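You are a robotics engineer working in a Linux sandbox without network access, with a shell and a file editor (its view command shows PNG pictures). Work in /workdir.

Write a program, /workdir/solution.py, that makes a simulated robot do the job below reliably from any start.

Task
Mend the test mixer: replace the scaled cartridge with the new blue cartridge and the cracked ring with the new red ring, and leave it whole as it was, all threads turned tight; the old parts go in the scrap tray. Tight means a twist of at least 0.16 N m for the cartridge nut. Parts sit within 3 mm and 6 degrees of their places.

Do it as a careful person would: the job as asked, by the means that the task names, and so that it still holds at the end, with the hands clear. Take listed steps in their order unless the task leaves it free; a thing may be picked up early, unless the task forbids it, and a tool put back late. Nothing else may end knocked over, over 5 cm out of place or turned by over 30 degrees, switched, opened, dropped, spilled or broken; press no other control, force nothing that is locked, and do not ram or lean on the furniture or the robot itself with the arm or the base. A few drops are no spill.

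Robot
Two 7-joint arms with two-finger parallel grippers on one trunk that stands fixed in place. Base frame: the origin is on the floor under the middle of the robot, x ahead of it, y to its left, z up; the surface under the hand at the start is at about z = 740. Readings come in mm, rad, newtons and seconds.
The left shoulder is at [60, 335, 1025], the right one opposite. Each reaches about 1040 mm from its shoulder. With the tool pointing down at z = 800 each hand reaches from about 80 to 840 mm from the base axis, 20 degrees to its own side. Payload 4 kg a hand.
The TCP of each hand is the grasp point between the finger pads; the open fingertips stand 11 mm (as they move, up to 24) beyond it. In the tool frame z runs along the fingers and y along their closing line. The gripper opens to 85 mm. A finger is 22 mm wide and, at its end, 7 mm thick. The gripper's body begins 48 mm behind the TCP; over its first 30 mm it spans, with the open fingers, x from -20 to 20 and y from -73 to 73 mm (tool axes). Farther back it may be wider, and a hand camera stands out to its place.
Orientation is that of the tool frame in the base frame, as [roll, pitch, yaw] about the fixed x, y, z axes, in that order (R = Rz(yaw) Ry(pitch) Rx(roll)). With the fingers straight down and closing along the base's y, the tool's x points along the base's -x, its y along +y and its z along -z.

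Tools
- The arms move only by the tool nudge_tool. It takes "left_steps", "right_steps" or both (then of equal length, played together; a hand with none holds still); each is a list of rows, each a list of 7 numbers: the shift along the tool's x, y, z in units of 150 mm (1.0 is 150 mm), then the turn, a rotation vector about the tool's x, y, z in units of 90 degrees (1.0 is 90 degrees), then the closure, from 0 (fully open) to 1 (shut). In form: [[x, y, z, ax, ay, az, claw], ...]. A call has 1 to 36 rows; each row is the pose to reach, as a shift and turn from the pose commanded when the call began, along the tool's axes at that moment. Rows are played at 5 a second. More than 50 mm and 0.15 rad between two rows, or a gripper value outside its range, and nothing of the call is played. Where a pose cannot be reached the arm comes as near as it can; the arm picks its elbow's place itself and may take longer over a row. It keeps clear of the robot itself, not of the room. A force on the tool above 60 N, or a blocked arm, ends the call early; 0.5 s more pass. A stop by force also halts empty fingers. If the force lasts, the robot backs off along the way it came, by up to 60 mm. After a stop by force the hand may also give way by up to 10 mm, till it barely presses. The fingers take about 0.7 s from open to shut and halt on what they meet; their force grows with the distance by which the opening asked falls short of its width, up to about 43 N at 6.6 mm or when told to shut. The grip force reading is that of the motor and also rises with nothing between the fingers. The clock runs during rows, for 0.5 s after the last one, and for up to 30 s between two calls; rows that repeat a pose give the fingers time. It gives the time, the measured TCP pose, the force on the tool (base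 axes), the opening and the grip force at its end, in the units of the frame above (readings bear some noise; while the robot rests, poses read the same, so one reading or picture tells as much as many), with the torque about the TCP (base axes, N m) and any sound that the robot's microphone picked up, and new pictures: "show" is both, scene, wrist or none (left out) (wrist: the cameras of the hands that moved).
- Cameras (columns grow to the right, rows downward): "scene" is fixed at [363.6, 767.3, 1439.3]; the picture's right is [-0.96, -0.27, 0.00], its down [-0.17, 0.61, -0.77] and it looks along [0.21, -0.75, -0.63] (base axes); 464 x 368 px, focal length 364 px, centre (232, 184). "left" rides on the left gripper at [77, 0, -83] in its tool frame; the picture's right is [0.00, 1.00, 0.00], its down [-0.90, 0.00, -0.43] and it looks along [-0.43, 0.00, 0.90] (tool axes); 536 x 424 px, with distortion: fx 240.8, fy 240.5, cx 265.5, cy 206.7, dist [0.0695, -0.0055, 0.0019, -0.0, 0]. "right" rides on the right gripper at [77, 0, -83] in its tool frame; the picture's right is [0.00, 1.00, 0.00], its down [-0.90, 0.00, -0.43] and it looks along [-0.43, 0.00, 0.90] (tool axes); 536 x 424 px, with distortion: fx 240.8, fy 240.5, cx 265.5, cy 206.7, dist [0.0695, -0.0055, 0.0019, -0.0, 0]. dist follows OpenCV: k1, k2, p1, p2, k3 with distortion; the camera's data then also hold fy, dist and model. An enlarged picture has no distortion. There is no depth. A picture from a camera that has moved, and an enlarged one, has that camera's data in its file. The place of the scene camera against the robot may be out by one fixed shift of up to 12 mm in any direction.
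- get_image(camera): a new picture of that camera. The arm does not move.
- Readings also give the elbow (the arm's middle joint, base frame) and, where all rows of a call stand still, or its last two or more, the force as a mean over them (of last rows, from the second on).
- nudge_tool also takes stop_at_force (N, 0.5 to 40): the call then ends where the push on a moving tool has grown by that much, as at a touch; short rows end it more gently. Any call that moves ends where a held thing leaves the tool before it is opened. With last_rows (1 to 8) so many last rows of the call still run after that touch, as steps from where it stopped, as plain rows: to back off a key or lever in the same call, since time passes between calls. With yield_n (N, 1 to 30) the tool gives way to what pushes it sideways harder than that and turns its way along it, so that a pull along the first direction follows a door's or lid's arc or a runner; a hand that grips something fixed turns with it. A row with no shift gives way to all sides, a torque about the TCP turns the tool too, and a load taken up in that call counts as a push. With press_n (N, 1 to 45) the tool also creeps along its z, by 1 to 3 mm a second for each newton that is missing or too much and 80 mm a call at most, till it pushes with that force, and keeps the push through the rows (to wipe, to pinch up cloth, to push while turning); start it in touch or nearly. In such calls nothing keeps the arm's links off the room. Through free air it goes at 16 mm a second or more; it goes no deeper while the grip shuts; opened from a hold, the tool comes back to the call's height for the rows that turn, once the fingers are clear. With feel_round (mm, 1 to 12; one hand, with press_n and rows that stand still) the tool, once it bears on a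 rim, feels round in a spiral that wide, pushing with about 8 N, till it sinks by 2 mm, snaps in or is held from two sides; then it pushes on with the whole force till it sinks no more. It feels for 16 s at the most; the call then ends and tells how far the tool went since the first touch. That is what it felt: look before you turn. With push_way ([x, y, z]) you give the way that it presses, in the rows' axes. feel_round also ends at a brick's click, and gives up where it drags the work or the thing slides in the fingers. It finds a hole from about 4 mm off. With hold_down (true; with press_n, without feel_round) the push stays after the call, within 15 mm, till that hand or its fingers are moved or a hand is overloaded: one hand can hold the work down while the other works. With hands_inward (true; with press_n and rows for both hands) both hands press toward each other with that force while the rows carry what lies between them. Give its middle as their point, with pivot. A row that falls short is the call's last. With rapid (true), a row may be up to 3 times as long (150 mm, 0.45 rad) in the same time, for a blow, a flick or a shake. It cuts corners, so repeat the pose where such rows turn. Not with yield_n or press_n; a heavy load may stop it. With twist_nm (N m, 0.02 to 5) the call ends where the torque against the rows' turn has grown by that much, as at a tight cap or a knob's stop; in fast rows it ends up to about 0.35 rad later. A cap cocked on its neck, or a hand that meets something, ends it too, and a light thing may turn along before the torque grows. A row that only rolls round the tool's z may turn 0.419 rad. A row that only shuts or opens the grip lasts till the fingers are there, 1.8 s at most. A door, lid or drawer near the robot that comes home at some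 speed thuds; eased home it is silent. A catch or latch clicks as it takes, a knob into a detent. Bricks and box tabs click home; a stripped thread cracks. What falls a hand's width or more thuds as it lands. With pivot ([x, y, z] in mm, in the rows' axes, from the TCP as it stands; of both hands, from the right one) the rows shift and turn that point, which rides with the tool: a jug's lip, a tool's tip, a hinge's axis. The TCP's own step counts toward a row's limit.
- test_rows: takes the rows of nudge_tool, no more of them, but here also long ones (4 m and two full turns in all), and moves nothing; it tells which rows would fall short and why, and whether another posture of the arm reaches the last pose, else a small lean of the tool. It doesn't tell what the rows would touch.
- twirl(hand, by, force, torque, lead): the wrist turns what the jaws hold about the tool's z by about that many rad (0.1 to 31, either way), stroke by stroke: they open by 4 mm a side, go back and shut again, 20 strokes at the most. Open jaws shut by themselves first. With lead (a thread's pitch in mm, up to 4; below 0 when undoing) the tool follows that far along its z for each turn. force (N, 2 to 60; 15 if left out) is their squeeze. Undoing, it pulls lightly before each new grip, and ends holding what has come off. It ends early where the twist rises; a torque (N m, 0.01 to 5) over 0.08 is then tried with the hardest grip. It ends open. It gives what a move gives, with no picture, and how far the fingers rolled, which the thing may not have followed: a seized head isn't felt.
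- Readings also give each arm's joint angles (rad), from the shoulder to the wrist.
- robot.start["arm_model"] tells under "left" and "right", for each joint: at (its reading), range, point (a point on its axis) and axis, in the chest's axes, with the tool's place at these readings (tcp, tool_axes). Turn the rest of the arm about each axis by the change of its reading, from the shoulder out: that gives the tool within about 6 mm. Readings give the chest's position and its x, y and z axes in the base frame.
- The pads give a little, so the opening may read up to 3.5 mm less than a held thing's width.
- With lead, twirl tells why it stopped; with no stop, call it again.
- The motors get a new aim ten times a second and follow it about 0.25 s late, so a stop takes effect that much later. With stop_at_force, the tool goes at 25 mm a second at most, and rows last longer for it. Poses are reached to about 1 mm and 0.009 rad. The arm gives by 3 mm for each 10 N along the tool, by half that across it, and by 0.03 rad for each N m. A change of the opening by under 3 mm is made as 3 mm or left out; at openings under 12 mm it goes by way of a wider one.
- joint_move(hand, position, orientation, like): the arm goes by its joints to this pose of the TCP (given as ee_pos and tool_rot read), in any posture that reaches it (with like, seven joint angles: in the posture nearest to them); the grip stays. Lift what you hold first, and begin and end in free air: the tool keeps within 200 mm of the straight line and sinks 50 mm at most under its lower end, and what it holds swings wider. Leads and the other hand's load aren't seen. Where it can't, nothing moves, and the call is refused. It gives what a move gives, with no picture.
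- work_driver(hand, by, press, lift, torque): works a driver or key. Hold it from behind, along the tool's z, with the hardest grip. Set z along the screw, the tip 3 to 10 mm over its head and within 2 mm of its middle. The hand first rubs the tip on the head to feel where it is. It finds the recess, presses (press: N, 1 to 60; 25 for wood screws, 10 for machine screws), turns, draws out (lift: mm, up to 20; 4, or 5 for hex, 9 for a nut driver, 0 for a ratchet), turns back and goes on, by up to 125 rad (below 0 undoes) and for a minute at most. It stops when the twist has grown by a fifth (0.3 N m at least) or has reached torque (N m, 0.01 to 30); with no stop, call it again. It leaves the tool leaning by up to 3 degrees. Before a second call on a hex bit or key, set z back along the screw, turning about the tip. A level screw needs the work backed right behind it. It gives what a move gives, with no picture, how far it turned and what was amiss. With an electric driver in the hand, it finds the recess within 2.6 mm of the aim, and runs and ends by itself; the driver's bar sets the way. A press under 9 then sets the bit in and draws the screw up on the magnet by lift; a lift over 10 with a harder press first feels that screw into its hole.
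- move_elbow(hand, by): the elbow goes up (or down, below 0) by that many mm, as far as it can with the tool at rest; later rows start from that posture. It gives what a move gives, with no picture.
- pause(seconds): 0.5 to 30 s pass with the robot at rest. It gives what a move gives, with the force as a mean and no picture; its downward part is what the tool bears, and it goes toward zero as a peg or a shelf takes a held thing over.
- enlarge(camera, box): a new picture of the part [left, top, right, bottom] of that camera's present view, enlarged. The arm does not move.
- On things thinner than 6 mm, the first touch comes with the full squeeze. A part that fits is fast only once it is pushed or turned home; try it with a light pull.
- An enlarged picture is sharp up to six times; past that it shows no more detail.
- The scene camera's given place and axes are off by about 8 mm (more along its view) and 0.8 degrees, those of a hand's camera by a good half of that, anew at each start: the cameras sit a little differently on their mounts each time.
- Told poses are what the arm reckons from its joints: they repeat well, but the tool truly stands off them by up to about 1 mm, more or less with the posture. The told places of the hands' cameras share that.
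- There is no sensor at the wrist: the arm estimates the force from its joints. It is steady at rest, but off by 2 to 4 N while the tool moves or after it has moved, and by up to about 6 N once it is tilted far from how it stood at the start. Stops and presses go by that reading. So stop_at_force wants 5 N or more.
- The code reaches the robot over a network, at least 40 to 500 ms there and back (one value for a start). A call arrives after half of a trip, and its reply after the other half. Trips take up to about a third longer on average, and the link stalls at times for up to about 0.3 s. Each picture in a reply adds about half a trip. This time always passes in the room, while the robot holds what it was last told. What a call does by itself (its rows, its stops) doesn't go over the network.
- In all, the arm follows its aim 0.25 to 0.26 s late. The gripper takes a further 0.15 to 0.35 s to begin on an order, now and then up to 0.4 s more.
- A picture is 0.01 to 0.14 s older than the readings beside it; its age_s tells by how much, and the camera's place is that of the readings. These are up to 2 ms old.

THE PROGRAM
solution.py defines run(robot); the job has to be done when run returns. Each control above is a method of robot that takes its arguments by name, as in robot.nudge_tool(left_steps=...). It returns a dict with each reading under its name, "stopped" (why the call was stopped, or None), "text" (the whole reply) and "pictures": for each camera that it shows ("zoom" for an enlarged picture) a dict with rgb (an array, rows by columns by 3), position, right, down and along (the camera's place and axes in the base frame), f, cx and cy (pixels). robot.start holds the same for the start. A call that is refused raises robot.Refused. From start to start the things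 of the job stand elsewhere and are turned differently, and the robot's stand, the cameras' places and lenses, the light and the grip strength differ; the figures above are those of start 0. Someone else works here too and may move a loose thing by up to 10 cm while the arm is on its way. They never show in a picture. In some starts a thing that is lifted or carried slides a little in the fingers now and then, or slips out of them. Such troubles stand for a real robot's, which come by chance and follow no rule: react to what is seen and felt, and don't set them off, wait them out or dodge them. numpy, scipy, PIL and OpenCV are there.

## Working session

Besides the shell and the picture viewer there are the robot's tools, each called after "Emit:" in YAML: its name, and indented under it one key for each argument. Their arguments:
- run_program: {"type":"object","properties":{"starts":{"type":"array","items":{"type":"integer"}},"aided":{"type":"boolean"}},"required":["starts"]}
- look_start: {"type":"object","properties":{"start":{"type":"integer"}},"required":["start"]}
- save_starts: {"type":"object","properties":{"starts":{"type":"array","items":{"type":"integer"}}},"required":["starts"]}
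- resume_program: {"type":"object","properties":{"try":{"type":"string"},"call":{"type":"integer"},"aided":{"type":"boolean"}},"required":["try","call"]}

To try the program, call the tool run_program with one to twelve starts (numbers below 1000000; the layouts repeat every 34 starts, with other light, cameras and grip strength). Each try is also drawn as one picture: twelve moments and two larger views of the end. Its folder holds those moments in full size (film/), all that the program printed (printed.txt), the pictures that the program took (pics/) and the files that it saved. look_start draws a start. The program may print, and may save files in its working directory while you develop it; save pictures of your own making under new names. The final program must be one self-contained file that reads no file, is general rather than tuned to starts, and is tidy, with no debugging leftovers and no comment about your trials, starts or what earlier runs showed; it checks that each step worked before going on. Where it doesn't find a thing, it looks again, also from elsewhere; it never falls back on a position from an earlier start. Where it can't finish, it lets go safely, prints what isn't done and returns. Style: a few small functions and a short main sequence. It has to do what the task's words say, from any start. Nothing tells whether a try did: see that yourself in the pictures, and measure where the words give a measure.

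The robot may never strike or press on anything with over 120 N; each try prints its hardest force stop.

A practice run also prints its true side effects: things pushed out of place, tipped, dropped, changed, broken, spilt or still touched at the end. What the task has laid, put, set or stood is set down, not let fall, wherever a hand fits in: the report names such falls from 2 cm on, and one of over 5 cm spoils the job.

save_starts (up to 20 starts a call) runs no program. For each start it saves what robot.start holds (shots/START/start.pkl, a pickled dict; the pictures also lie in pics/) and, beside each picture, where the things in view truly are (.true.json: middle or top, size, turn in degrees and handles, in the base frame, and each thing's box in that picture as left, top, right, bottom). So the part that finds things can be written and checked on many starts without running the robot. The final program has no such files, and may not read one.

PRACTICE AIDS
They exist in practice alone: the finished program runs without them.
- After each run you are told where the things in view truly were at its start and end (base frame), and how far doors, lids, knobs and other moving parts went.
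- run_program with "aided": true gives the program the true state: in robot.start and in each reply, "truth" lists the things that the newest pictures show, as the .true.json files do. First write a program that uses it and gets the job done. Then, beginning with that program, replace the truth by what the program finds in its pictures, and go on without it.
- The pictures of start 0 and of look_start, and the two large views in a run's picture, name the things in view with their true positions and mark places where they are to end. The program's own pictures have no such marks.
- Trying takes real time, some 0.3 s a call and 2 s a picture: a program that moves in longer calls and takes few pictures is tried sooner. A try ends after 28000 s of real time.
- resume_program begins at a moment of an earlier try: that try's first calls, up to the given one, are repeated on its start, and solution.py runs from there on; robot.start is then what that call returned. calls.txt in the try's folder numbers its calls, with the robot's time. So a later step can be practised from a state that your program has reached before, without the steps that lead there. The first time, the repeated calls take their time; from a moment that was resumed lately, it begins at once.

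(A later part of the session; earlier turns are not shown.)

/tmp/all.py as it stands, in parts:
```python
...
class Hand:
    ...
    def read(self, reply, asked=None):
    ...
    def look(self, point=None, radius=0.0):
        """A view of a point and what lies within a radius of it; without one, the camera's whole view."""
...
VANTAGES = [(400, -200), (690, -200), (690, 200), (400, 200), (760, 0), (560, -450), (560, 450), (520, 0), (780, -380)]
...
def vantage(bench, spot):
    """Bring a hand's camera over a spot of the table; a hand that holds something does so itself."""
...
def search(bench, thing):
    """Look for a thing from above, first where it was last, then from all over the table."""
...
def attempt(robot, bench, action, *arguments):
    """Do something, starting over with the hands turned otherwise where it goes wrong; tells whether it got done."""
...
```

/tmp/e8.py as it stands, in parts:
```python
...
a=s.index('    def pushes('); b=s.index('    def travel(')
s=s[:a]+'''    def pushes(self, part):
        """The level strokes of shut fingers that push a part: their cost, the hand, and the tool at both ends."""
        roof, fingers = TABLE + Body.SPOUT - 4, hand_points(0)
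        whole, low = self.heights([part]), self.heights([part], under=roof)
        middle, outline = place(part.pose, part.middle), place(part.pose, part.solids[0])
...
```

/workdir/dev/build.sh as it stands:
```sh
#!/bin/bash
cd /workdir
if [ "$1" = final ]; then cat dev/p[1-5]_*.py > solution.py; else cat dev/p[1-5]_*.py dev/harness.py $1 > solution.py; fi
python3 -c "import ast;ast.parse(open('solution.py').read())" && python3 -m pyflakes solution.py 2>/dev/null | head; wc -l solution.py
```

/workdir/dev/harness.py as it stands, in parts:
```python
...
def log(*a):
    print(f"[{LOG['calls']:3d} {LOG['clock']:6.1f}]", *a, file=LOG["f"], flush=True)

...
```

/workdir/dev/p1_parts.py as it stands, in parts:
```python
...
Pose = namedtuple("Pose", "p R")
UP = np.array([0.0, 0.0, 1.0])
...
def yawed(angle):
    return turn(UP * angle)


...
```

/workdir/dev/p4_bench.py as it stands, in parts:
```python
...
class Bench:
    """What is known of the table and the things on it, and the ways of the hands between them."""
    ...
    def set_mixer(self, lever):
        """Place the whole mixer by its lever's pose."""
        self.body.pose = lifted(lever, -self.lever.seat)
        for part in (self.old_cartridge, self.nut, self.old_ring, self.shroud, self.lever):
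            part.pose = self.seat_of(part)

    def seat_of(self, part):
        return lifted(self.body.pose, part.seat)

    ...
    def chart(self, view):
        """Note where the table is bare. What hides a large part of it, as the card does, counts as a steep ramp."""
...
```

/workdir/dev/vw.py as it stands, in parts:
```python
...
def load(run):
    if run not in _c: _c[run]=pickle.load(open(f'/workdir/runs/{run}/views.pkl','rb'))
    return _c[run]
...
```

View /tmp/a.png

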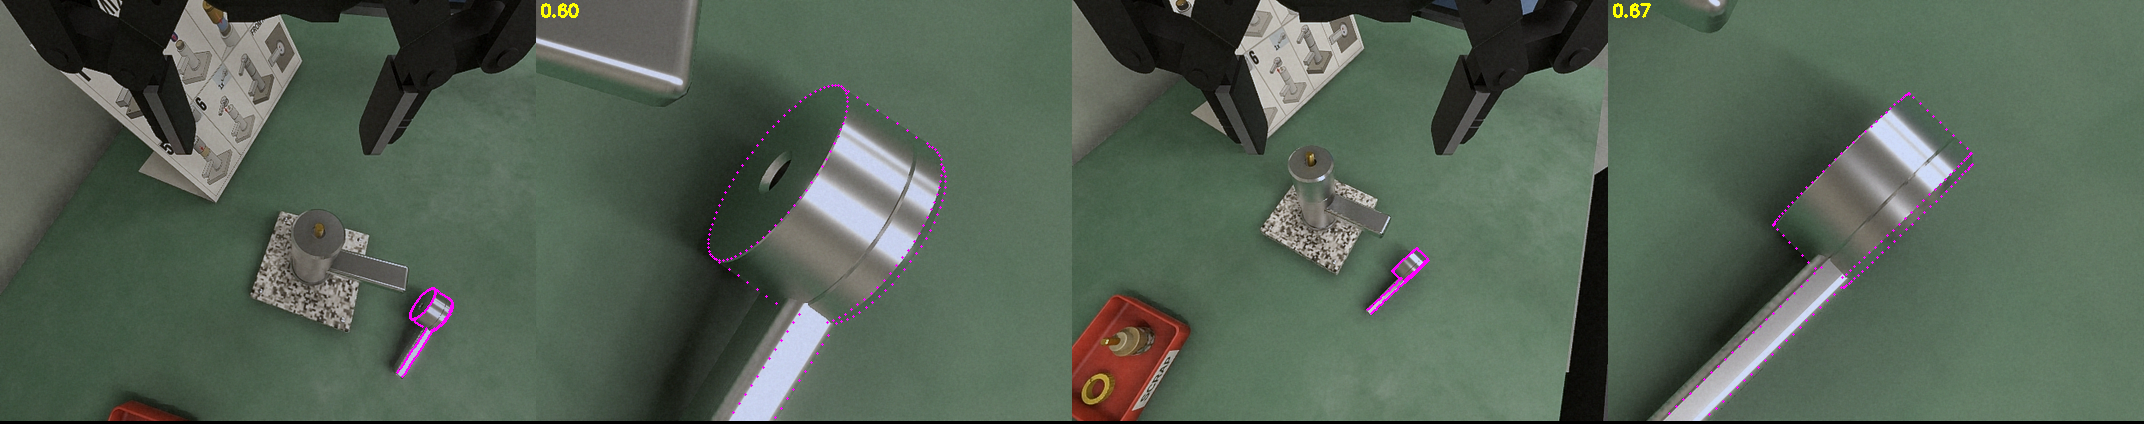

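```bash
cd /workdir && tail -1 runs/032_start4/log.txt; ls dev; cat > dev/x7.py <<'E'

def _run(robot):
    r = robot.nudge_tool(right_steps=[[0, 0, 0, 0, 0, 0, 0.3]], show="both")
    pics = {s: robot.get_image(camera=s)["pictures"][s] for s in ("left", "right")}
    robot.start = dict(r, pictures=pics)
    bench = Bench(robot)
    V = pickle.load(open("/workdir/runs/032_start4/views.pkl", "rb")) if 0 else None
    for hand in bench.hands:
        hand.error, hand.gains = np.array(ERR[hand.side]), np.array(GAINS[hand.side])
        hand.posture = [0.5 * hand.sign, 0.2, 0, 1.3, 0, 1.7, 2.5]
    bench.set_mixer(Pose(np.array(BODY) + UP * 52, yawed(np.pi)))
    bench.new_cartridge.pose, bench.new_ring.pose = bench.seat_of(bench.new_cartridge), bench.seat_of(bench.new_ring)
    bench.old_ring.pose = bench.old_cartridge.pose = None
    bench.tray.pose = Pose(np.array([755., 266, 740]), yawed(0.1))
    bench.lever.lost = True
    for spot in np.array(VANTAGES[3::-1], float):
        bench.chart(vantage(bench, spot).look())
    print(attempt(robot, bench, start_step, fit, bench.lever, bench.shroud))
E
python3 - <<'E' >> dev/x7.py
import pickle,re
V=pickle.load(open('/workdir/runs/032_start4/views.pkl','rb'))
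print('ERR =',{s:[v for v in V if v['side']==s][-1]['error'].tolist() for s in('left','right')})
print('GAINS =',{s:[v for v in V if v['side']==s][-1]['gains'].tolist() for s in('left','right')})
l=open('/workdir/runs/032_start4/log.txt').read().split('\n')[-2]
print('BODY =',[float(x) for x in re.search(r'body \[(.*?)\]',l).group(1).split()])
E
tail -3 dev/x7.py; dev/build.sh dev/x7.py
```

```text
[986 1924.1] END errors [ 3.6  -8.13 -9.55 -0.03  0.1   0.07] [-4.9   0.56  1.    0.04 -0.02  0.06] body [630.61 -49.42 850.93] real 3389 s pics 548
build.sh
dims.py
dims2.py
e1.py
e2.py
harness.py
lib.py
mont.py
old
p1_parts.py
p2_see.py
p3_hand.py
p4_bench.py
p5_job.py
vw.py
x1.py
x2.py
x3.py
x4.py
x5.py
x6.py
ERR = {'left': [-4.903759456843799, 0.5560752025381112, 1.003430794597559, 0.0007364223307716576, -0.0003860128222645165, 0.001056111595704146], 'right': [3.604125073332206, -8.127503975382506, -9.554346640377254, -0.0004904480205614029, 0.0017076505396910842, 0.001179682515573668]}
GAINS = {'left': [0.8715596330275229, 0.9230769230769231, 1.0888888888888888], 'right': [0.811965811965812, 0.8633093525179856, 0.98989898989899]}
BODY = [630.61, -49.42, 850.93]
1465 solution.py
```

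Emit:
resume_program:
  try: "032_start4"
  call: 440
  aided: true

```text
start 4: the program crashed; ended at 925 s after 2 calls; force stops 0; side effects: hk nut was dropped, not set down; hk lever was dropped, not set down; picture: runs/033_start4/film.png
truly, at the start (base frame, mm): blue cartridge middle [634.0, -394.0, 774.0], turned 104.0 degrees; red ring middle [788.0, -25.0, 745.0], turned -179.0 degrees; tap shroud middle [630.0, -50.0, 878.0], turned -90.0 degrees; mixer lever middle [596.0, -50.0, 916.0], turned -90.0 degrees; scrap tray top [755.0, 266.0, 744.0], turned -84.0 degrees
truly, at the end (base frame, mm): blue cartridge middle [630.0, -50.0, 886.0], turned 128.0 degrees; tap shroud middle [630.0, -50.0, 878.0], turned -79.0 degrees; mixer lever middle [472.0, -4.0, 760.0], turned -117.0 degrees; scaled cartridge middle [754.0, 242.0, 777.0], turned -108.0 degrees; cracked ring middle [760.0, 309.0, 749.0], turned -15.0 degrees; scrap tray top [755.0, 266.0, 744.0], turned -84.0 degrees; scrap tray middle [755.0, 266.0, 757.0], turned -84.0 degrees; leaflet middle [902.0, -332.0, 873.0], turned -96.0 degrees
", line 1448, in _run
    pics = {s: robot.get_image(camera=s)["pictures"][s] for s in ("left", "right")}
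               ~~~~~~~~~~~~~~~^^^^^^^^^^
  File "solution.py", line 1373, in call
    log("   ", name[:5], side[0], len(rows) if rows else "", opts or "", "p", g("ee_pos"), "F", g("wrist_force"), "Tz %.2f" % g("ft_torque")[2], "w", g("gripper_width"), "j", np.round(g("joint angles"), 1), ("STOP " + r["stopped"][:100]) if r["stopped"] else "")
                                                                              ~^^^^^^^^^^
  File "solution.py", line 1372, in <lambda>
    g = lambda k: np.array(r[f"{side}_{k}"])
                           ~^^^^^^^^^^^^^^^
KeyError: 'right_ee_pos'

Traceback (most recent call last):
  File "solution.py", line 1440, in run
    b = LOG["bench"]
        ~~~^^^^^^^^^
KeyError: 'bench'
```

```bash
cd /workdir && sed -i 's/robot.get_image(camera=s)/robot._r.get_image(camera=s)/' dev/x7.py && dev/build.sh dev/x7.py
```

```text
1465 solution.py
```

Emit:
resume_program:
  try: "032_start4"
  call: 440
  aided: true

```text
start 4: the program ran to its end; ended at 1734 s after 320 calls; force stops 0; side effects: hk nut was dropped, not set down; hk lever was dropped, not set down; picture: runs/034_start4/film.png
truly, at the start (base frame, mm): blue cartridge middle [634.0, -394.0, 774.0], turned 104.0 degrees; red ring middle [788.0, -25.0, 745.0], turned -179.0 degrees; tap shroud middle [630.0, -50.0, 878.0], turned -90.0 degrees; mixer lever middle [596.0, -50.0, 916.0], turned -90.0 degrees; scrap tray top [755.0, 266.0, 744.0], turned -84.0 degrees
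truly, at the end (base frame, mm): tap shroud middle [630.0, -50.0, 878.0], turned -79.0 degrees; mixer lever middle [596.0, -50.0, 916.0], turned -90.0 degrees; scaled cartridge middle [754.0, 242.0, 777.0], turned -108.0 degrees; cracked ring middle [760.0, 309.0, 749.0], turned -15.0 degrees; scrap tray top [755.0, 266.0, 744.0], turned -84.0 degrees; scrap tray middle [755.0, 266.0, 757.0], turned -84.0 degrees; leaflet middle [902.0, -332.0, 873.0], turned -96.0 degrees
Trouble: the lever can't be stood on the table.
True
```

```bash
cd /workdir && grep -v "nudge" runs/034_start4/log.txt | grep -v "score 0.[0-3]\|nothing" | cut -c1-210 | head -120
```

```text
[ 11  945.2] search lever
[ 13  948.1] pick_out right right lever
[ 19  948.1]   see 11 r lever  score 0.59 (0.60 0.59 0.62 0.58 0.62 0.58) p [550.15 -58.91 858.84] axis [ 0.02  1.   -0.  ] yaw 179.1 moved [-1.1   1.49  1.92] ERR [ 78.34 -42.81  98.82] true tilt/yaw [  89. -1
[ 21  964.3] pick_out right right lever
[ 22  964.3]   see 13 r lever ASKEW score 0.51 (0.58 0.49 0.36 0.31 0.21 0.16) p [475.72 -32.48 766.51] axis [-0.94  0.34 -0.05] yaw 68.9 moved [-2.03 -8.49  0.51] ERR [ -7.66 -24.41   5.9 ] true tilt/yaw [  89
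[ 26  964.3]   see 17 r lever  score 0.48 (0.37 0.21 0.25 0.19 0.52 0.48) p [570.38 -30.79 856.47] axis [ 0.01 -1.    0.01] yaw 0.5 moved [ 3.37  5.18 -0.46] ERR [ 98.5  -38.89  96.6 ] true tilt/yaw [  89. -117
[ 28  979.5] pick_out right right lever
[ 34  990.8] pick_out right right lever
[ 37  990.8]   see 26 r lever ASKEW score 0.41 (0.54 0.27 0.37 0.25 0.31 0.31) p [ 805.03 -380.2   783.64] axis [-0.88  0.1  -0.46] yaw 81.2 moved [ 6.69 -5.83 17.64] ERR [ 322.33 -375.05   18.11] true tilt/yaw
[ 43 1011.6] pick_out left left lever
[ 51 1031.2] pick_out right right lever
[ 54 1031.2]   see 39 r lever  score 0.53 (0.54 0.53 0.54 0.53 0.39 0.27) p [472.45 -40.06 764.54] axis [-0.94  0.35  0.01] yaw 69.6 moved [-0.3   1.43 -1.46] ERR [-10.88 -31.82   4.67] true tilt/yaw [  89. -11
[ 55 1031.2]   see 40 r lever  score 0.51 (0.54 0.51 0.42 0.28 0.28 0.26) p [472.46 -40.02 764.77] axis [-0.94  0.35  0.01] yaw 69.4 moved [-2.8  -6.04 -1.22] ERR [-10.86 -31.75   4.89] true tilt/yaw [  89. -11
[ 60 1055.7] pick_out left left lever
[ 63 1055.7]   see 46 l lever  score 0.59 (0.63 0.59 0.63 0.59 0.63 0.59) p [473.96 -40.65 764.57] axis [-0.94  0.35  0.01] yaw 69.7 moved [ 1.2  -6.67 -1.42] ERR [ -9.39 -32.45   4.64] true tilt/yaw [  89. -11
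[ 64 1055.7]   see 47 l lever  score 0.58 (0.63 0.58 0.63 0.58 0.63 0.58) p [473.97 -40.47 764.63] axis [-0.94  0.35  0.  ] yaw 69.7 moved [ 0.88 -0.03 -1.37] ERR [ -9.37 -32.28   4.68] true tilt/yaw [  89. -11
[ 69 1080.6] pick_out right right lever
[ 76 1093.4] pick_out right right lever
[ 78 1093.4]   see 58 r lever ASKEW score 0.42 (0.25 0.29 0.24 0.30 0.57 0.15) p [ 831.47 -162.64  775.19] axis [-0.81  0.09 -0.58] yaw -95.5 moved [  5.54 -11.41   9.2 ] ERR [ 349.71 -157.59    8.12] true tilt
[ 84 1109.7] pick_out left left lever
[ 89 1109.7] fit lever shroud
[ 89 1109.7] lay_aside lever
[ 89 1109.7]   plan lever NONE
[ 89 1109.7]   plan lever NONE
[ 89 1109.7]   plan lever NONE
[ 89 1109.7] push_out lever
[ 95 1149.0] search lever
[ 99 1153.8] pick_out right right lever
[100 1153.8]   see 69 r lever  score 0.43 (0.49 0.43 0.38 0.36 0.48 0.41) p [884.55 -96.75 765.63] axis [-0.16 -0.99  0.01] yaw -9.5 moved [ 0.05 -0.07 -0.37] ERR [ 410.56 -104.69    5.72] true tilt/yaw [  89. 
[101 1153.8]   see 70 r lever  score 0.42 (0.42 0.41 0.42 0.42 0.44 0.42) p [ 841.21 -136.2   767.7 ] axis [ 0.12  0.99 -0.  ] yaw -6.9 moved [-1.29  2.3   1.71] ERR [ 370.66 -120.18    7.69] true tilt/yaw [  8
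[102 1153.8]   see 71 r lever ASKEW score 0.55 (0.62 0.53 0.37 0.29 0.00 0.31) p [470.68 -39.73 761.24] axis [-0.94  0.35  0.04] yaw 71.1 moved [-4.58 -8.25 -4.76] ERR [-12.66 -31.54   1.73] true tilt/yaw [  89
[105 1153.8]   see 74 r lever  score 0.48 (0.51 0.48 0.52 0.46 0.28 0.22) p [543.67 -61.35 860.11] axis [ 0.02  1.   -0.  ] yaw -1.3 moved [-1.94 -0.93  3.19] ERR [ 71.93 -45.25 100.09] true tilt/yaw [  89. -11
[107 1172.2] pick_out right right lever
[108 1172.2]   see 76 r lever  score 0.54 (0.56 0.54 0.35 0.33 0.34 0.33) p [475.45 -31.74 766.58] axis [-0.93  0.36 -0.01] yaw 68.9 moved [ 0.19 -0.26  0.59] ERR [ -7.85 -23.4    6.42] true tilt/yaw [  89. -11
[109 1172.2]   see 77 r lever  score 0.55 (0.56 0.55 0.37 0.32 0.36 0.32) p [470.84 -41.97 766.28] axis [-0.93  0.36  0.01] yaw 68.9 moved [-1.91 -5.49  0.28] ERR [-12.45 -33.61   6.38] true tilt/yaw [  89. -11
[111 1172.2]   see 79 r lever  score 0.47 (0.31 0.21 0.26 0.19 0.53 0.47) p [561.19 -31.09 856.31] axis [ 0.05 -1.    0.01] yaw 2.6 moved [ 1.68  4.88 -0.62] ERR [ 89.76 -39.18  96.44] true tilt/yaw [  89. -117
[113 1187.9] pick_out right right lever
[116 1187.9]   see 83 r lever ASKEW score 0.43 (0.56 0.30 0.34 0.29 0.56 0.24) p [ 831.65 -194.73  772.38] axis [-0.88  0.1  -0.46] yaw 61.3 moved [13.31  4.64  6.39] ERR [ 348.98 -189.55    6.8 ] true tilt/yaw
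[121 1205.8] pick_out right right lever
[124 1205.8]   see 90 r lever  score 0.53 (0.54 0.53 0.40 0.26 0.54 0.53) p [472.53 -40.01 764.87] axis [-0.94  0.35  0.01] yaw 69.6 moved [ 0.23  2.48 -1.12] ERR [-10.8  -31.76   5.02] true tilt/yaw [  89. -11
[125 1205.8]   see 91 r lever  score 0.52 (0.55 0.52 0.27 0.19 0.23 0.25) p [472.54 -40.11 765.17] axis [-0.93  0.36  0.01] yaw 69.3 moved [-2.71 -6.12 -0.82] ERR [-10.77 -31.81   5.28] true tilt/yaw [  89. -11
[129 1229.3] pick_out right right lever
[136 1247.8] pick_out left left lever
[143 1265.0] pick_out left left lever
[144 1265.0]   see 106 l lever  score 0.58 (0.62 0.58 0.62 0.58 0.62 0.58) p [473.94 -40.34 764.88] axis [-0.94  0.35  0.  ] yaw 69.7 moved [ 1.63 -5.35 -1.12] ERR [ -9.41 -32.13   4.93] true tilt/yaw [  89. -1
[145 1265.0]   see 107 l lever  score 0.58 (0.63 0.58 0.63 0.58 0.63 0.58) p [474.23 -40.97 763.81] axis [-0.94  0.35  0.01] yaw 69.8 moved [ 1.13 -0.52 -2.18] ERR [ -9.12 -32.77   3.89] true tilt/yaw [  89. -1
[152 1289.2] pick_out right right lever
[154 1289.2]   see 114 r lever ASKEW score 0.44 (0.24 0.25 0.22 0.26 0.59 0.17) p [ 843.36 -149.58  758.25] axis [-0.82  0.09 -0.57] yaw -86.9 moved [14.93 -3.35 -7.74] ERR [ 361.46 -144.54   -8.62] true tilt/y
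[159 1304.1] pick_out right right lever
[167 1321.9] pick_out left left lever
[172 1321.9]   plan lever NONE
[172 1321.9]   plan lever NONE
[172 1321.9]   plan lever NONE
[172 1321.9] push_out lever
[178 1361.0] search lever
[182 1366.2] pick_out right right lever
[183 1366.2]   see 131 r lever  score 0.43 (0.49 0.43 0.39 0.35 0.47 0.34) p [877.65 -96.04 764.97] axis [-0.16 -0.99  0.01] yaw -9.5 moved [-1.85  0.65 -1.02] ERR [367.88 -45.42  24.97] true tilt/yaw [  0. 161
[184 1366.2]   see 132 r lever  score 0.42 (0.49 0.41 0.49 0.42 0.37 0.28) p [867.54 -94.43 764.11] axis [-0.17 -0.99  0.01] yaw -9.6 moved [-3.03  0.01 -1.88] ERR [357.78 -43.81  24.11] true tilt/yaw [  0. 161
[185 1366.2]   see 133 r lever  score 0.65 (0.65 0.65) p [509.95 -50.45 738.56] axis [-0. -0.  1.] yaw 71.8 moved [ 0.51 -0.15 -1.74] ERR [ 0.19  0.17 -1.44] true tilt/yaw [  0. 161.] 0.7s
[186 1366.2]   see 134 r lever  score 0.64 (0.64 0.64) p [509.97 -50.46 738.58] axis [0. 0. 1.] yaw 72.1 moved [ 0.51 -0.15 -1.72] ERR [ 0.2   0.16 -1.42] true tilt/yaw [  0. 161.] 0.7s
[188 1366.2]   see 136 r lever  score 0.40 (0.40 0.38 0.45 0.37 0.45 0.40) p [566.13 -36.28 858.71] axis [ 0.04 -1.   -0.01] yaw -178.0 moved [-2.74 -0.22  1.79] ERR [ 56.36  14.34 118.71] true tilt/yaw [  0. 1
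[188 1366.2]   plan lever NONE
[188 1366.2] push_out lever
[192 1392.5] search lever
[196 1398.7] pick_out right right lever
[197 1398.7]   see 138 r lever  score 0.42 (0.42 0.42 0.44 0.42 0.42 0.42) p [ 842.22 -136.6   765.52] axis [0.12 0.99 0.  ] yaw -7.0 moved [ 1.73  1.72 -0.47] ERR [332.45 -81.98  25.52] true tilt/yaw [  0. 161
[198 1398.7]   see 139 r lever  score 0.44 (0.49 0.44 0.23 0.35 0.51 0.37) p [874.02 -95.3  765.47] axis [-0.16 -0.99  0.01] yaw -9.6 moved [-2.99  1.38 -0.52] ERR [364.25 -40.68  25.47] true tilt/yaw [  0. 161
[199 1398.7]   see 140 r lever  score 0.61 (0.62 0.61) p [509.6  -54.06 738.94] axis [ 0. -0.  1.] yaw 74.3 moved [ 0.3  -0.12 -1.36] ERR [-0.17  0.56 -1.06] true tilt/yaw [  0. 161.] 0.7s
[200 1398.7]   see 141 r lever  score 0.61 (0.62 0.61) p [509.56 -53.98 739.92] axis [ 0. -0.  1.] yaw 74.0 moved [ 0.24 -0.02 -0.38] ERR [-0.21  0.64 -0.08] true tilt/yaw [  0. 161.] 0.7s
[202 1398.7]   see 143 r lever ASKEW score 0.43 (0.47 0.32 0.50 0.35 0.43 0.35) p [557.48 -60.44 861.05] axis [0.02 1.   0.  ] yaw -1.1 moved [-15.63  -0.02   4.13] ERR [ 47.71  -5.82 121.05] true tilt/yaw [  0
[202 1398.7]   plan lever NONE
[202 1398.7] push_out lever
[206 1430.6] search lever
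[210 1436.6] pick_out right right lever
[211 1436.6]   see 145 r lever  score 0.45 (0.42 0.42 0.41 0.41 0.45 0.45) p [869.34 -93.37 766.93] axis [-0.1  -0.99 -0.  ] yaw -5.9 moved [1.27 1.06 0.93] ERR [360.82 -37.62  26.93] true tilt/yaw [  0. 157.] 
[212 1436.6]   see 146 r lever  score 0.44 (0.48 0.44 0.40 0.34 0.47 0.41) p [874.71 -94.16 766.05] axis [-0.1 -1.   0. ] yaw -5.7 moved [0.21 0.03 0.06] ERR [366.19 -38.4   26.05] true tilt/yaw [  0. 157.] 1.6
[213 1436.6]   see 147 r lever  score 0.64 (0.65 0.64) p [508.45 -55.47 738.74] axis [ 0. -0.  1.] yaw 66.5 moved [ 0.31 -0.14 -1.56] ERR [-0.07  0.29 -1.26] true tilt/yaw [  0. 157.] 0.7s
[214 1436.6]   see 148 r lever  score 0.64 (0.64 0.64) p [508.4  -55.46 739.  ] axis [0. 0. 1.] yaw 66.6 moved [ 0.23 -0.14 -1.3 ] ERR [-0.11  0.3  -1.  ] true tilt/yaw [  0. 157.] 0.7s
[216 1436.6]   see 150 r lever ASKEW score 0.50 (0.52 0.41 0.51 0.41 0.58 0.41) p [538.66 -39.01 870.77] axis [-0.01 -1.    0.04] yaw -3.1 moved [-21.46  -0.41  13.84] ERR [ 30.14  16.75 130.77] true tilt/yaw [
[216 1436.6]   plan lever NONE
[216 1436.6] push_out lever
[220 1468.7] search lever
[224 1474.9] pick_out right right lever
[225 1474.9]   see 152 r lever  score 0.44 (0.47 0.44 0.37 0.34 0.47 0.42) p [874.82 -94.6  765.29] axis [-0.1  -1.    0.01] yaw -5.7 moved [-2.18  2.08 -0.71] ERR [365.74 -34.62  25.29] true tilt/yaw [  0. 158
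[226 1474.9]   see 153 r lever  score 0.44 (0.47 0.44 0.43 0.42 0.47 0.44) p [864.18 -93.21 766.83] axis [-0.1 -1.   0. ] yaw -5.7 moved [2.18 0.97 0.84] ERR [355.11 -33.22  26.83] true tilt/yaw [  0. 158.] 1.6
[227 1474.9]   see 154 r lever  score 0.64 (0.64 0.64) p [508.41 -60.23 740.79] axis [0. 0. 1.] yaw 69.4 moved [0.15 0.02 0.49] ERR [-0.67 -0.24  0.79] true tilt/yaw [  0. 158.] 0.7s
[228 1474.9]   see 155 r lever  score 0.64 (0.64 0.64) p [508.4  -60.22 740.15] axis [0. 0. 1.] yaw 69.3 moved [ 0.2   0.02 -0.15] ERR [-0.68 -0.24  0.15] true tilt/yaw [  0. 158.] 0.8s
[230 1474.9] TROUBLE the lever can't be stood on the table
[230 1474.9] fit lever shroud
[230 1474.9]   plan lever NONE
[230 1474.9] lay_aside lever
[230 1474.9]   plan lever NONE
[230 1474.9] push_out lever
[237 1522.0] search lever
[241 1530.7] pick_out right right lever
[242 1530.7]   see 159 r lever  score 0.69 (0.70 0.69) p [502.53  16.54 738.81] axis [-0. -0.  1.] yaw 23.3 moved [-0.13 -0.07 -1.49] ERR [ 0.52  0.47 -1.19] true tilt/yaw [  0. 112.] 0.7s
[245 1530.7]   see 162 r lever  score 0.44 (0.47 0.35 0.46 0.44 0.00 0.00) p [560.66  50.26 765.08] axis [ 0.39 -0.92  0.  ] yaw -157.3 moved [-6.97 -4.61 -0.92] ERR [58.65 34.18 25.08] true tilt/yaw [  0. 112.
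[247 1530.7]   plan lever NONE
[247 1530.7] push_out lever
[254 1580.2] search lever
[258 1586.2] pick_out left left lever
[259 1586.2]   see 166 l lever  score 0.62 (0.54 0.62) p [572.27  68.03 736.48] axis [-0. -0.  1.] yaw 2.6 moved [ 0.33  0.7  -1.62] ERR [ 0.76  1.63 -3.52] true tilt/yaw [ 0. 91.] 0.7s
[260 1586.2]   see 167 l lever  score 0.42 (0.38 0.34 0.42 0.42 0.42 0.42) p [919.98 -96.62 765.69] axis [-0.11 -0.99 -0.  ] yaw 173.9 moved [ 2.02 -0.11 -0.31] ERR [ 348.47 -163.02   25.69] true tilt/yaw [ 0. 
[262 1586.2]   see 169 l lever  score 0.63 (0.54 0.63) p [572.11  67.7  737.55] axis [-0.  0.  1.] yaw 0.1 moved [ 0.63  1.22 -2.75] ERR [ 0.61  1.3  -2.45] true tilt/yaw [ 0. 91.] 0.7s
[264 1586.2]   plan lever NONE
[264 1586.2] push_out lever
[270 1628.5] search lever
[274 1633.8] pick_out left left lever
[275 1633.8]   see 173 l lever  score 0.67 (0.66 0.67) p [604.28  92.67 736.92] axis [-0. -0.  1.] yaw -19.4 moved [-0.09  0.61 -1.18] ERR [ 1.27  1.58 -3.08] true tilt/yaw [ 0. 73.] 0.7s
[276 1633.8]   see 174 l lever  score 0.68 (0.68 0.68) p [604.31  92.67 736.73] axis [-0. -0.  1.] yaw -18.2 moved [-0.03  0.57 -1.37] ERR [ 1.3   1.59 -3.27] true tilt/yaw [ 0. 73.] 0.7s
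[280 1633.8]   see 178 l lever  score 0.42 (0.45 0.42 0.45 0.42 0.46 0.40) p [549.6  -33.35 856.94] axis [ 0.01 -1.   -0.  ] yaw -179.4 moved [2.13 0.09 0.01] ERR [ -53.41 -124.43  116.94] true tilt/yaw [ 0. 73
[280 1633.8]   plan lever left lean -0.00 rolls 2.94 1.79 [604.27  92.64 763.91] [440.   200.   763.85] 1.1s
[280 1633.8] take lever
[280 1633.8]   plan lever left lean -0.00 rolls 2.94 1.79 [604.27  92.64 763.91] [440.   200.   763.85] 1.1s
[283 1665.9]   see 179 l lever  score 0.70 (0.70 0.70) p [603.42  91.25 737.85] axis [ 0. -0.  1.] yaw -19.9 moved [-0.88 -1.42 -2.2 ] ERR [ 0.42  0.16 -2.15] true tilt/yaw [ 0. 73.] 0.8s
[287 1675.1] bring_over left
[291 1679.9]   see 180 l lever  score 0.77 (0.77 0.77) p [440.09 200.05 809.8 ] axis [-0. -0.  1.] yaw -77.6 moved [ 0.28  0.23 -1.47] ERR [-0.14  0.44 -1.2 ] true tilt/yaw [ 0. 13.] 0.7s
[291 1679.9] set_down left
[292 1687.6] let_go left lever
[295 1690.7]   see 181 l lever  score 0.69 (0.69 0.69) p [440.19 200.21 738.04] axis [-0.  0.  1.] yaw -80.0 moved [ 0.19  0.21 -1.96] ERR [-0.23  0.34 -1.96] true tilt/yaw [ 0. 11.] 0.8s
```

```bash
cd /workdir && grep -A8 "push_out" runs/034_start4/log.txt | grep "nudge\|push_out" | cut -c1-200 | head -70; python3 -c "
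import cv2
im=cv2.imread('runs/034_start4/map.png'); cv2.imwrite('/tmp/a.png',cv2.resize(im,None,fx=1.5,fy=1.5))"
```

```text
[ 89 1109.7] push_out lever
[ 90 1133.9]     nudge r 2  p [ 329.8 -429.9 1079.8] F [ 0.3  0.  -0.4] Tz 0.14 w 0.0 j [-0.9 -0.  -0.5  1.8 -0.   1.4  2.5] 
[ 91 1136.2]     nudge l 8  p [ 330.1  430.3 1079.6] F [ 0.3 -0.7 -2. ] Tz -0.08 w 85.1 j [-1.5 -0.1 -1.1  1.8 -0.1  1.4  2.6] 
[ 92 1139.8]     nudge r 15  p [547.8 -18.3 935.3] F [ 0.1  0.6 -1.1] Tz -0.04 w 0.0 j [ 0.2  0.8 -0.7  1.2  0.6  1.2  2.2] 
[ 93 1143.7]     nudge r 16 {'stop_at_force': 7.0} p [548.3 -19.6 895.6] F [-0.3  1.2 -1.4] Tz 0.25 w 0.0 j [ 0.2  0.8 -0.7  1.3  0.6  1.2  2.1] 
[ 94 1147.6]     nudge r 16 {'stop_at_force': 10} p [547.4 -58.1 896.2] F [ 0.2  1.  -1. ] Tz 0.07 w 0.0 j [ 0.1  0.8 -0.7  1.4  0.6  1.1  2.2] 
[ 95 1149.0]     nudge r 4  p [547.9 -18.8 896. ] F [-0.4  0.1 -0.5] Tz 0.00 w 0.0 j [ 0.2  0.8 -0.7  1.3  0.6  1.2  2.1] 
[ 96 1150.3]     nudge r 3  p [548.  -18.5 939.6] F [-0.7  0.2 -1.1] Tz 0.10 w 0.0 j [ 0.2  0.8 -0.7  1.2  0.6  1.3  2.2] 
[172 1321.9] push_out lever
[173 1345.5]     nudge r 2  p [ 330.1 -429.8 1079.6] F [-0.2  0.4  0.9] Tz 0.06 w 0.0 j [-1.1 -0.1 -0.7  1.8 -0.   1.4  2.5] 
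[174 1347.9]     nudge l 8  p [ 329.7  429.7 1078.8] F [ 0.4 -2.4 -0.6] Tz 0.05 w 85.1 j [-1.6 -0.1 -1.1  1.8 -0.1  1.4  2.6] 
[175 1351.6]     nudge r 14  p [432.5 -24.6 842.1] F [-1.   0.6 -0.9] Tz 0.04 w 0.0 j [ 0.2  0.8 -0.8  1.7  0.8  0.9  1.8] 
[176 1355.4]     nudge r 16 {'stop_at_force': 7.0} p [433.  -25.2 803.5] F [ 0.1  2.9 -0.6] Tz 0.02 w 0.0 j [ 0.3  0.8 -0.7  1.8  0.8  0.8  1.7] 
[177 1359.5]     nudge r 17 {'stop_at_force': 10} p [470.  -40.6 803. ] F [-0.7  1.9 -1. ] Tz 0.01 w 0.0 j [ 0.2  0.8 -0.7  1.7  0.8  0.9  1.8] 
[178 1361.0]     nudge r 4  p [433.8 -24.8 803.2] F [ 0.4  0.6 -1.2] Tz 0.07 w 0.0 j [ 0.3  0.8 -0.7  1.8  0.8  0.8  1.7] 
[179 1362.2]     nudge r 3  p [433.  -25.  869.6] F [-0.2  1.9 -0.6] Tz -0.05 w 0.0 j [ 0.2  0.7 -0.8  1.7  0.7  1.   1.8] 
[188 1366.2] push_out lever
[189 1385.4]     nudge r 2  p [ 498.1  -23.5 1059.7] F [ 0.5  0.2 -0.9] Tz -0.08 w 0.0 j [ 0.2  0.7 -1.   1.   0.6  1.6  2.4] 
[190 1388.1]     nudge r 10  p [510.4  -2.8 871.7] F [ 2.   3.4 -2.1] Tz -0.26 w 0.0 j [ 0.9  0.8 -0.2  1.6  1.1  1.1  0.8] 
[191 1389.4]     nudge r 3  p [510.8  -2.9 807.5] F [ 0.8  3.9 -2.9] Tz -0.22 w 0.0 j [ 0.9  0.9 -0.2  1.6  1.2  1.1  0.7] 
[192 1392.5]     nudge r 17 {'stop_at_force': 7.0} p [511.4  -2.3 785.3] F [ 2.3  4.1 -1.3] Tz -0.31 w 0.0 j [ 0.9  1.  -0.2  1.6  1.2  1.   0.7] STOP stopped in row 12 (right hand): the force on the 
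[193 1394.0]     nudge r 4  p [510.9  -3.3 871.8] F [ 1.1  2.8 -4.3] Tz -0.30 w 0.0 j [ 0.9  0.8 -0.2  1.6  1.1  1.1  0.8] 
[194 1396.7]     nudge r 10  p [ 535.5  -35.  1059.9] F [-0.2  0.5 -1.4] Tz 0.10 w 0.0 j [ 0.2  0.7 -0.8  0.9  0.5  1.7  2.5] 
[195 1398.7]     nudge r 2  p [ 535.5  -34.9 1059.7] F [-0.1  0.5 -1.3] Tz 0.09 w 85.1 j [ 0.2  0.7 -0.8  0.9  0.5  1.7  2.5] 
[202 1398.7] push_out lever
[203 1422.4]     nudge r 2  p [ 535.5  -34.9 1059.7] F [-0.2  0.4 -1.3] Tz 0.09 w 0.0 j [ 0.2  0.7 -0.8  0.9  0.5  1.7  2.5] 
[204 1425.1]     nudge r 10  p [494.5  -3.3 872.3] F [ 1.6  2.9 -2.8] Tz -0.12 w 0.0 j [1.1 0.8 0.  1.7 1.  1.  0.9] 
[205 1426.3]     nudge r 3  p [494.2  -3.6 807.4] F [ 1.   2.7 -2.9] Tz -0.15 w 0.0 j [1.1 0.9 0.  1.7 1.  0.9 0.8] 
[206 1430.6]     nudge r 17 {'stop_at_force': 7.0} p [493.7  -2.3 771.9] F [ 0.1  4.6 -2.1] Tz -0.19 w 0.0 j [1.1 1.  0.1 1.7 1.1 0.9 0.7] STOP stopped in row 17 (right hand): the force on the tool ch
[207 1432.0]     nudge r 4  p [493.8  -4.2 872.5] F [ 2.   4.1 -4.2] Tz -0.35 w 0.0 j [1.1 0.8 0.  1.7 1.  1.  0.9] 
[208 1434.7]     nudge r 10  p [ 534.9  -41.1 1060.3] F [-0.6  1.8 -0.2] Tz 0.01 w 0.0 j [ 0.2  0.7 -0.8  0.9  0.5  1.6  2.5] 
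[209 1436.6]     nudge r 2  p [ 534.8  -41.  1060.2] F [-0.4  1.7 -0.1] Tz 0.01 w 85.1 j [ 0.2  0.7 -0.8  0.9  0.5  1.6  2.5] 
[216 1436.6] push_out lever
[217 1461.6]     nudge r 2  p [ 534.8  -41.  1060.2] F [-0.4  1.6 -0.1] Tz 0.01 w 0.0 j [ 0.2  0.7 -0.8  0.9  0.5  1.6  2.5] 
[218 1464.3]     nudge r 10  p [509.7  -7.2 872.1] F [ 1.3  2.9 -3.3] Tz -0.30 w 0.0 j [1.  0.8 0.  1.6 1.  1.  0.9] 
[219 1465.5]     nudge r 3  p [509.6  -7.3 806.8] F [ 0.   3.1 -2.3] Tz -0.19 w 0.0 j [1.1 0.9 0.  1.6 1.1 0.9 0.8] 
[220 1468.7]     nudge r 16 {'stop_at_force': 7.0} p [509.7  -7.2 784.9] F [ 1.2  3.9 -1.2] Tz -0.19 w 0.0 j [1.1 0.9 0.  1.7 1.1 0.9 0.7] STOP stopped in row 12 (right hand): the force on the tool ch
[221 1470.2]     nudge r 4  p [509.7  -8.  872.1] F [ 1.   4.  -3.6] Tz -0.35 w 0.0 j [ 1.   0.8 -0.   1.6  1.   1.   0.9] 
[222 1472.8]     nudge r 10  p [ 533.8  -40.6 1060.5] F [-0.5  1.1 -1.1] Tz 0.12 w 0.0 j [ 0.2  0.7 -0.8  0.9  0.5  1.6  2.5] 
[223 1474.9]     nudge r 2  p [ 533.8  -40.5 1060.1] F [-0.4  1.  -1.1] Tz 0.13 w 85.1 j [ 0.2  0.7 -0.8  0.9  0.5  1.6  2.5] 
[230 1474.9] push_out lever
[231 1500.0]     nudge l 2  p [ 330.   429.8 1078.9] F [ 0.4 -2.6 -0.8] Tz 0.02 w 0.0 j [-1.6 -0.1 -1.1  1.8 -0.1  1.4  2.6] 
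[232 1503.7]     nudge r 15  p [ 328.2 -429.6 1080. ] F [ 0.3  0.3 -0.4] Tz -0.02 w 85.1 j [-0.8 -0.1 -0.4  1.8 -0.   1.4  2.5] 
[233 1507.7]     nudge l 17  p [ 514.7 -105.7  872.5] F [-0.3 -2.  -1.6] Tz 0.13 w 0.0 j [-1.8 -1.1 -2.   1.1 -0.5  1.1  2.1] 
[234 1509.0]     nudge l 3  p [ 515.6 -104.6  810. ] F [ 0.  -2.8 -1.4] Tz 0.18 w 0.0 j [-1.8 -1.2 -2.1  1.2 -0.6  1.   2.1] 
[235 1513.0]     nudge l 17 {'stop_at_force': 7.0} p [ 515.3 -103.7  769.7] F [ 1.4 -1.9 -2.3] Tz 0.24 w 0.0 j [-1.8 -1.2 -2.1  1.2 -0.6  1.   2.1] 
[236 1519.9]     nudge l 31 {'stop_at_force': 10} p [480.3 -21.6 769.5] F [-0.1 -2.4 -0.7] Tz 0.17 w 0.0 j [-1.7 -1.1 -2.1  1.6 -0.7  0.7  2.2] 
[237 1522.0]     nudge l 7  p [ 515.3 -104.6  769.9] F [-0.7 -2.4 -1. ] Tz 0.24 w 0.0 j [-1.8 -1.2 -2.1  1.2 -0.6  1.   2.1] 
[247 1530.7] push_out lever
[248 1559.3]     nudge l 2  p [ 329.9  428.9 1081.1] F [ 1.  -1.  -2.2] Tz -0.05 w 0.0 j [-1.6 -0.1 -1.1  1.8 -0.1  1.4  2.6] 
[249 1562.3]     nudge r 12  p [ 329.4 -429.7 1079.7] F [-0.8  0.  -1.3] Tz 0.01 w 85.1 j [-0.9 -0.  -0.5  1.8 -0.   1.4  2.5] 
[250 1566.3]     nudge l 15  p [470.7 -12.2 843.8] F [ 1.3 -1.4 -1.6] Tz 0.03 w 0.0 j [ 0.4  0.7 -0.4  1.6  0.3  0.8  0.1] 
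[251 1567.4]     nudge l 2  p [470.9 -11.3 808.1] F [ 1.2 -0.6 -1.9] Tz 0.05 w 0.0 j [ 0.4  0.8 -0.4  1.6  0.4  0.7  0.1] 
[252 1571.4]     nudge l 17 {'stop_at_force': 7.0} p [471.6 -11.4 767.7] F [ 0.8 -1.5 -1.9] Tz 0.06 w 0.0 j [ 0.5  0.8 -0.4  1.6  0.4  0.6  0.1] 
[253 1578.1]     nudge l 30 {'stop_at_force': 10} p [535.1  52.2 768.2] F [ 0.4 -0.5 -1.4] Tz 0.02 w 0.0 j [ 0.3  0.9 -0.4  1.6  0.4  0.7  0.2] 
[254 1580.2]     nudge l 7  p [471.2 -11.2 768.4] F [ 1.4 -1.  -2. ] Tz 0.05 w 0.0 j [ 0.5  0.8 -0.3  1.6  0.4  0.6  0.1] 
[264 1586.2] push_out lever
[265 1616.0]     nudge l 2  p [ 526.7   -0.6 1060.1] F [ 0.6 -1.8 -0.9] Tz 0.00 w 0.0 j [ 0.3  0.7 -0.7  0.9  0.4  1.7  1.2] 
[266 1617.9]     nudge l 6  p [541.9  42.1 869.1] F [-0.3 -1.7 -1.1] Tz 0.02 w 0.0 j [ 0.2  0.8 -0.6  1.4  0.4  1.   0.8] 
[267 1619.2]     nudge l 3  p [541.9  40.4 807.9] F [ 0.4 -1.2 -0.4] Tz 0.17 w 0.0 j [ 0.2  0.9 -0.5  1.4  0.4  0.9  0.7] 
[268 1623.2]     nudge l 17 {'stop_at_force': 7.0} p [542.8  40.5 767.8] F [ 2.3 -1.4 -1.5] Tz -0.05 w 0.0 j [ 0.2  0.9 -0.5  1.5  0.5  0.8  0.7] 
[269 1627.1]     nudge l 16 {'stop_at_force': 10} p [571.4  69.2 768.3] F [ 0.5 -1.9 -1.9] Tz 0.05 w 0.0 j [ 0.1  1.  -0.5  1.4  0.5  0.8  0.8] 
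[270 1628.5]     nudge l 4  p [542.3  40.4 768.2] F [-0.1 -1.7 -1.8] Tz 0.01 w 0.0 j [ 0.2  0.9 -0.5  1.5  0.5  0.8  0.7] 
[271 1629.8]     nudge l 3  p [542.1  40.8 845. ] F [ 0.5 -1.1 -1.4] Tz 0.03 w 0.0 j [ 0.2  0.8 -0.6  1.4  0.4  1.   0.8] 
```

View /tmp/a.png

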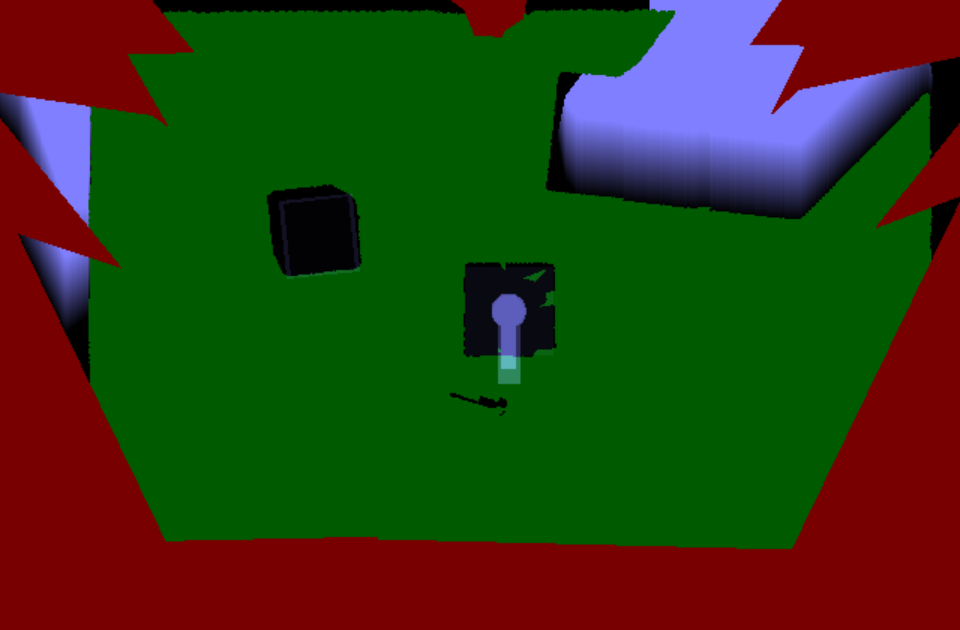

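```bash
cd /workdir && python3 - <<'E'
import pickle,glob,numpy as np,collections,re
res=collections.defaultdict(list); tr=collections.defaultdict(list)
for f in sorted(glob.glob('runs/032_*/views.pkl')):
    V=pickle.load(open(f,'rb'))
    l=open(f.replace('views.pkl','log.txt')).read().split('\n')[-2]
    body=np.array([float(x) for x in re.search(r'body \[(.*?)\]',l).group(1).split()])
    for v in V:
        for fit in v['fits']:
            if fit['spread']!=(3,3,1.5,0.005,0.005,0.12): continue
            p,R=fit['pose']; t=fit['true']
            wrong=t is None or np.linalg.norm((p-t[:3])[:2])>45 or abs(p[2]-t[2])>60
            d=p-body
            where='spout' if -135<d[0]<-32 and abs(d[1])<50 and d[2]>-30 else 'mixer' if np.hypot(*d[:2])<32 and d[2]>-20 else 'else'
            (res if wrong else tr)[fit['name'],where].append((round(float(fit['score']),2),f[9:16],v['n']))
for k in sorted(res): print(k,len(res[k]),sorted(res[k])[-3:])
print()
for k in sorted(tr): print('true',k,len(tr[k]),[x[0] for x in sorted(tr[k])[-12:]])
E
```

```text
('cartridge nut', 'else') 2 [(0.35, 'start8/', 287), (0.47, 'start8/', 136)]
('cartridge nut', 'mixer') 47 [(0.57, 'start8/', 235), (0.6, 'start8/', 80), (0.6, 'start8/', 106)]
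('cartridge nut', 'spout') 14 [(0.41, 'start4/', 51), (0.49, 'start8/', 239), (0.58, 'start8/', 288)]
('lever', 'else') 234 [(0.34, 'start4/', 527), (0.35, 'start4/', 340), (0.39, 'start4/', 515)]
('lever', 'spout') 40 [(0.36, 'start4/', 386), (0.36, 'start4/', 443), (0.44, 'start4/', 198)]
('red ring', 'else') 22 [(0.25, 'start4/', 21), (0.26, 'start12', 21), (0.26, 'start4/', 20)]
('scaled cartridge', 'else') 2 [(0.24, 'start0/', 72), (0.48, 'start4/', 61)]
('scaled cartridge', 'mixer') 1 [(0.43, 'start8/', 54)]
('scaled cartridge', 'spout') 3 [(0.28, 'start0/', 70), (0.39, 'start0/', 86), (0.42, 'start0/', 83)]
('shroud', 'else') 203 [(0.56, 'start20', 367), (0.59, 'start20', 70), (0.59, 'start20', 288)]
('shroud', 'mixer') 34 [(0.78, 'start20', 265), (0.8, 'start20', 50), (0.82, 'start20', 254)]
('shroud', 'spout') 35 [(0.42, 'start20', 266), (0.42, 'start20', 351), (0.43, 'start20', 40)]

true ('blue cartridge', 'else') 10 [0.7, 0.71, 0.71, 0.71, 0.71, 0.72, 0.72, 0.73, 0.74, 0.75]
true ('cartridge nut', 'else') 7 [0.69, 0.7, 0.73, 0.74, 0.78, 0.79, 0.81]
true ('cartridge nut', 'mixer') 1 [0.74]
true ('cracked ring', 'else') 6 [0.86, 0.86, 0.86, 0.87, 0.87, 0.88]
true ('lever', 'else') 28 [0.23, 0.25, 0.63, 0.63, 0.65, 0.66, 0.66, 0.66, 0.67, 0.72, 0.77, 0.78]
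true ('red ring', 'else') 12 [0.81, 0.81, 0.82, 0.82, 0.83, 0.83, 0.84, 0.84, 0.84, 0.86, 0.86, 0.86]
true ('red ring', 'mixer') 1 [0.74]
true ('scaled cartridge', 'else') 7 [0.61, 0.61, 0.62, 0.67, 0.68, 0.68, 0.7]
true ('scaled cartridge', 'mixer') 6 [0.12, 0.53, 0.55, 0.55, 0.6, 0.6]
true ('scrap tray', 'else') 24 [0.67, 0.67, 0.68, 0.68, 0.69, 0.71, 0.71, 0.71, 0.71, 0.73, 0.75, 0.76]
true ('shroud', 'else') 7 [0.2, 0.65, 0.66, 0.67, 0.7, 0.77, 0.77]
```

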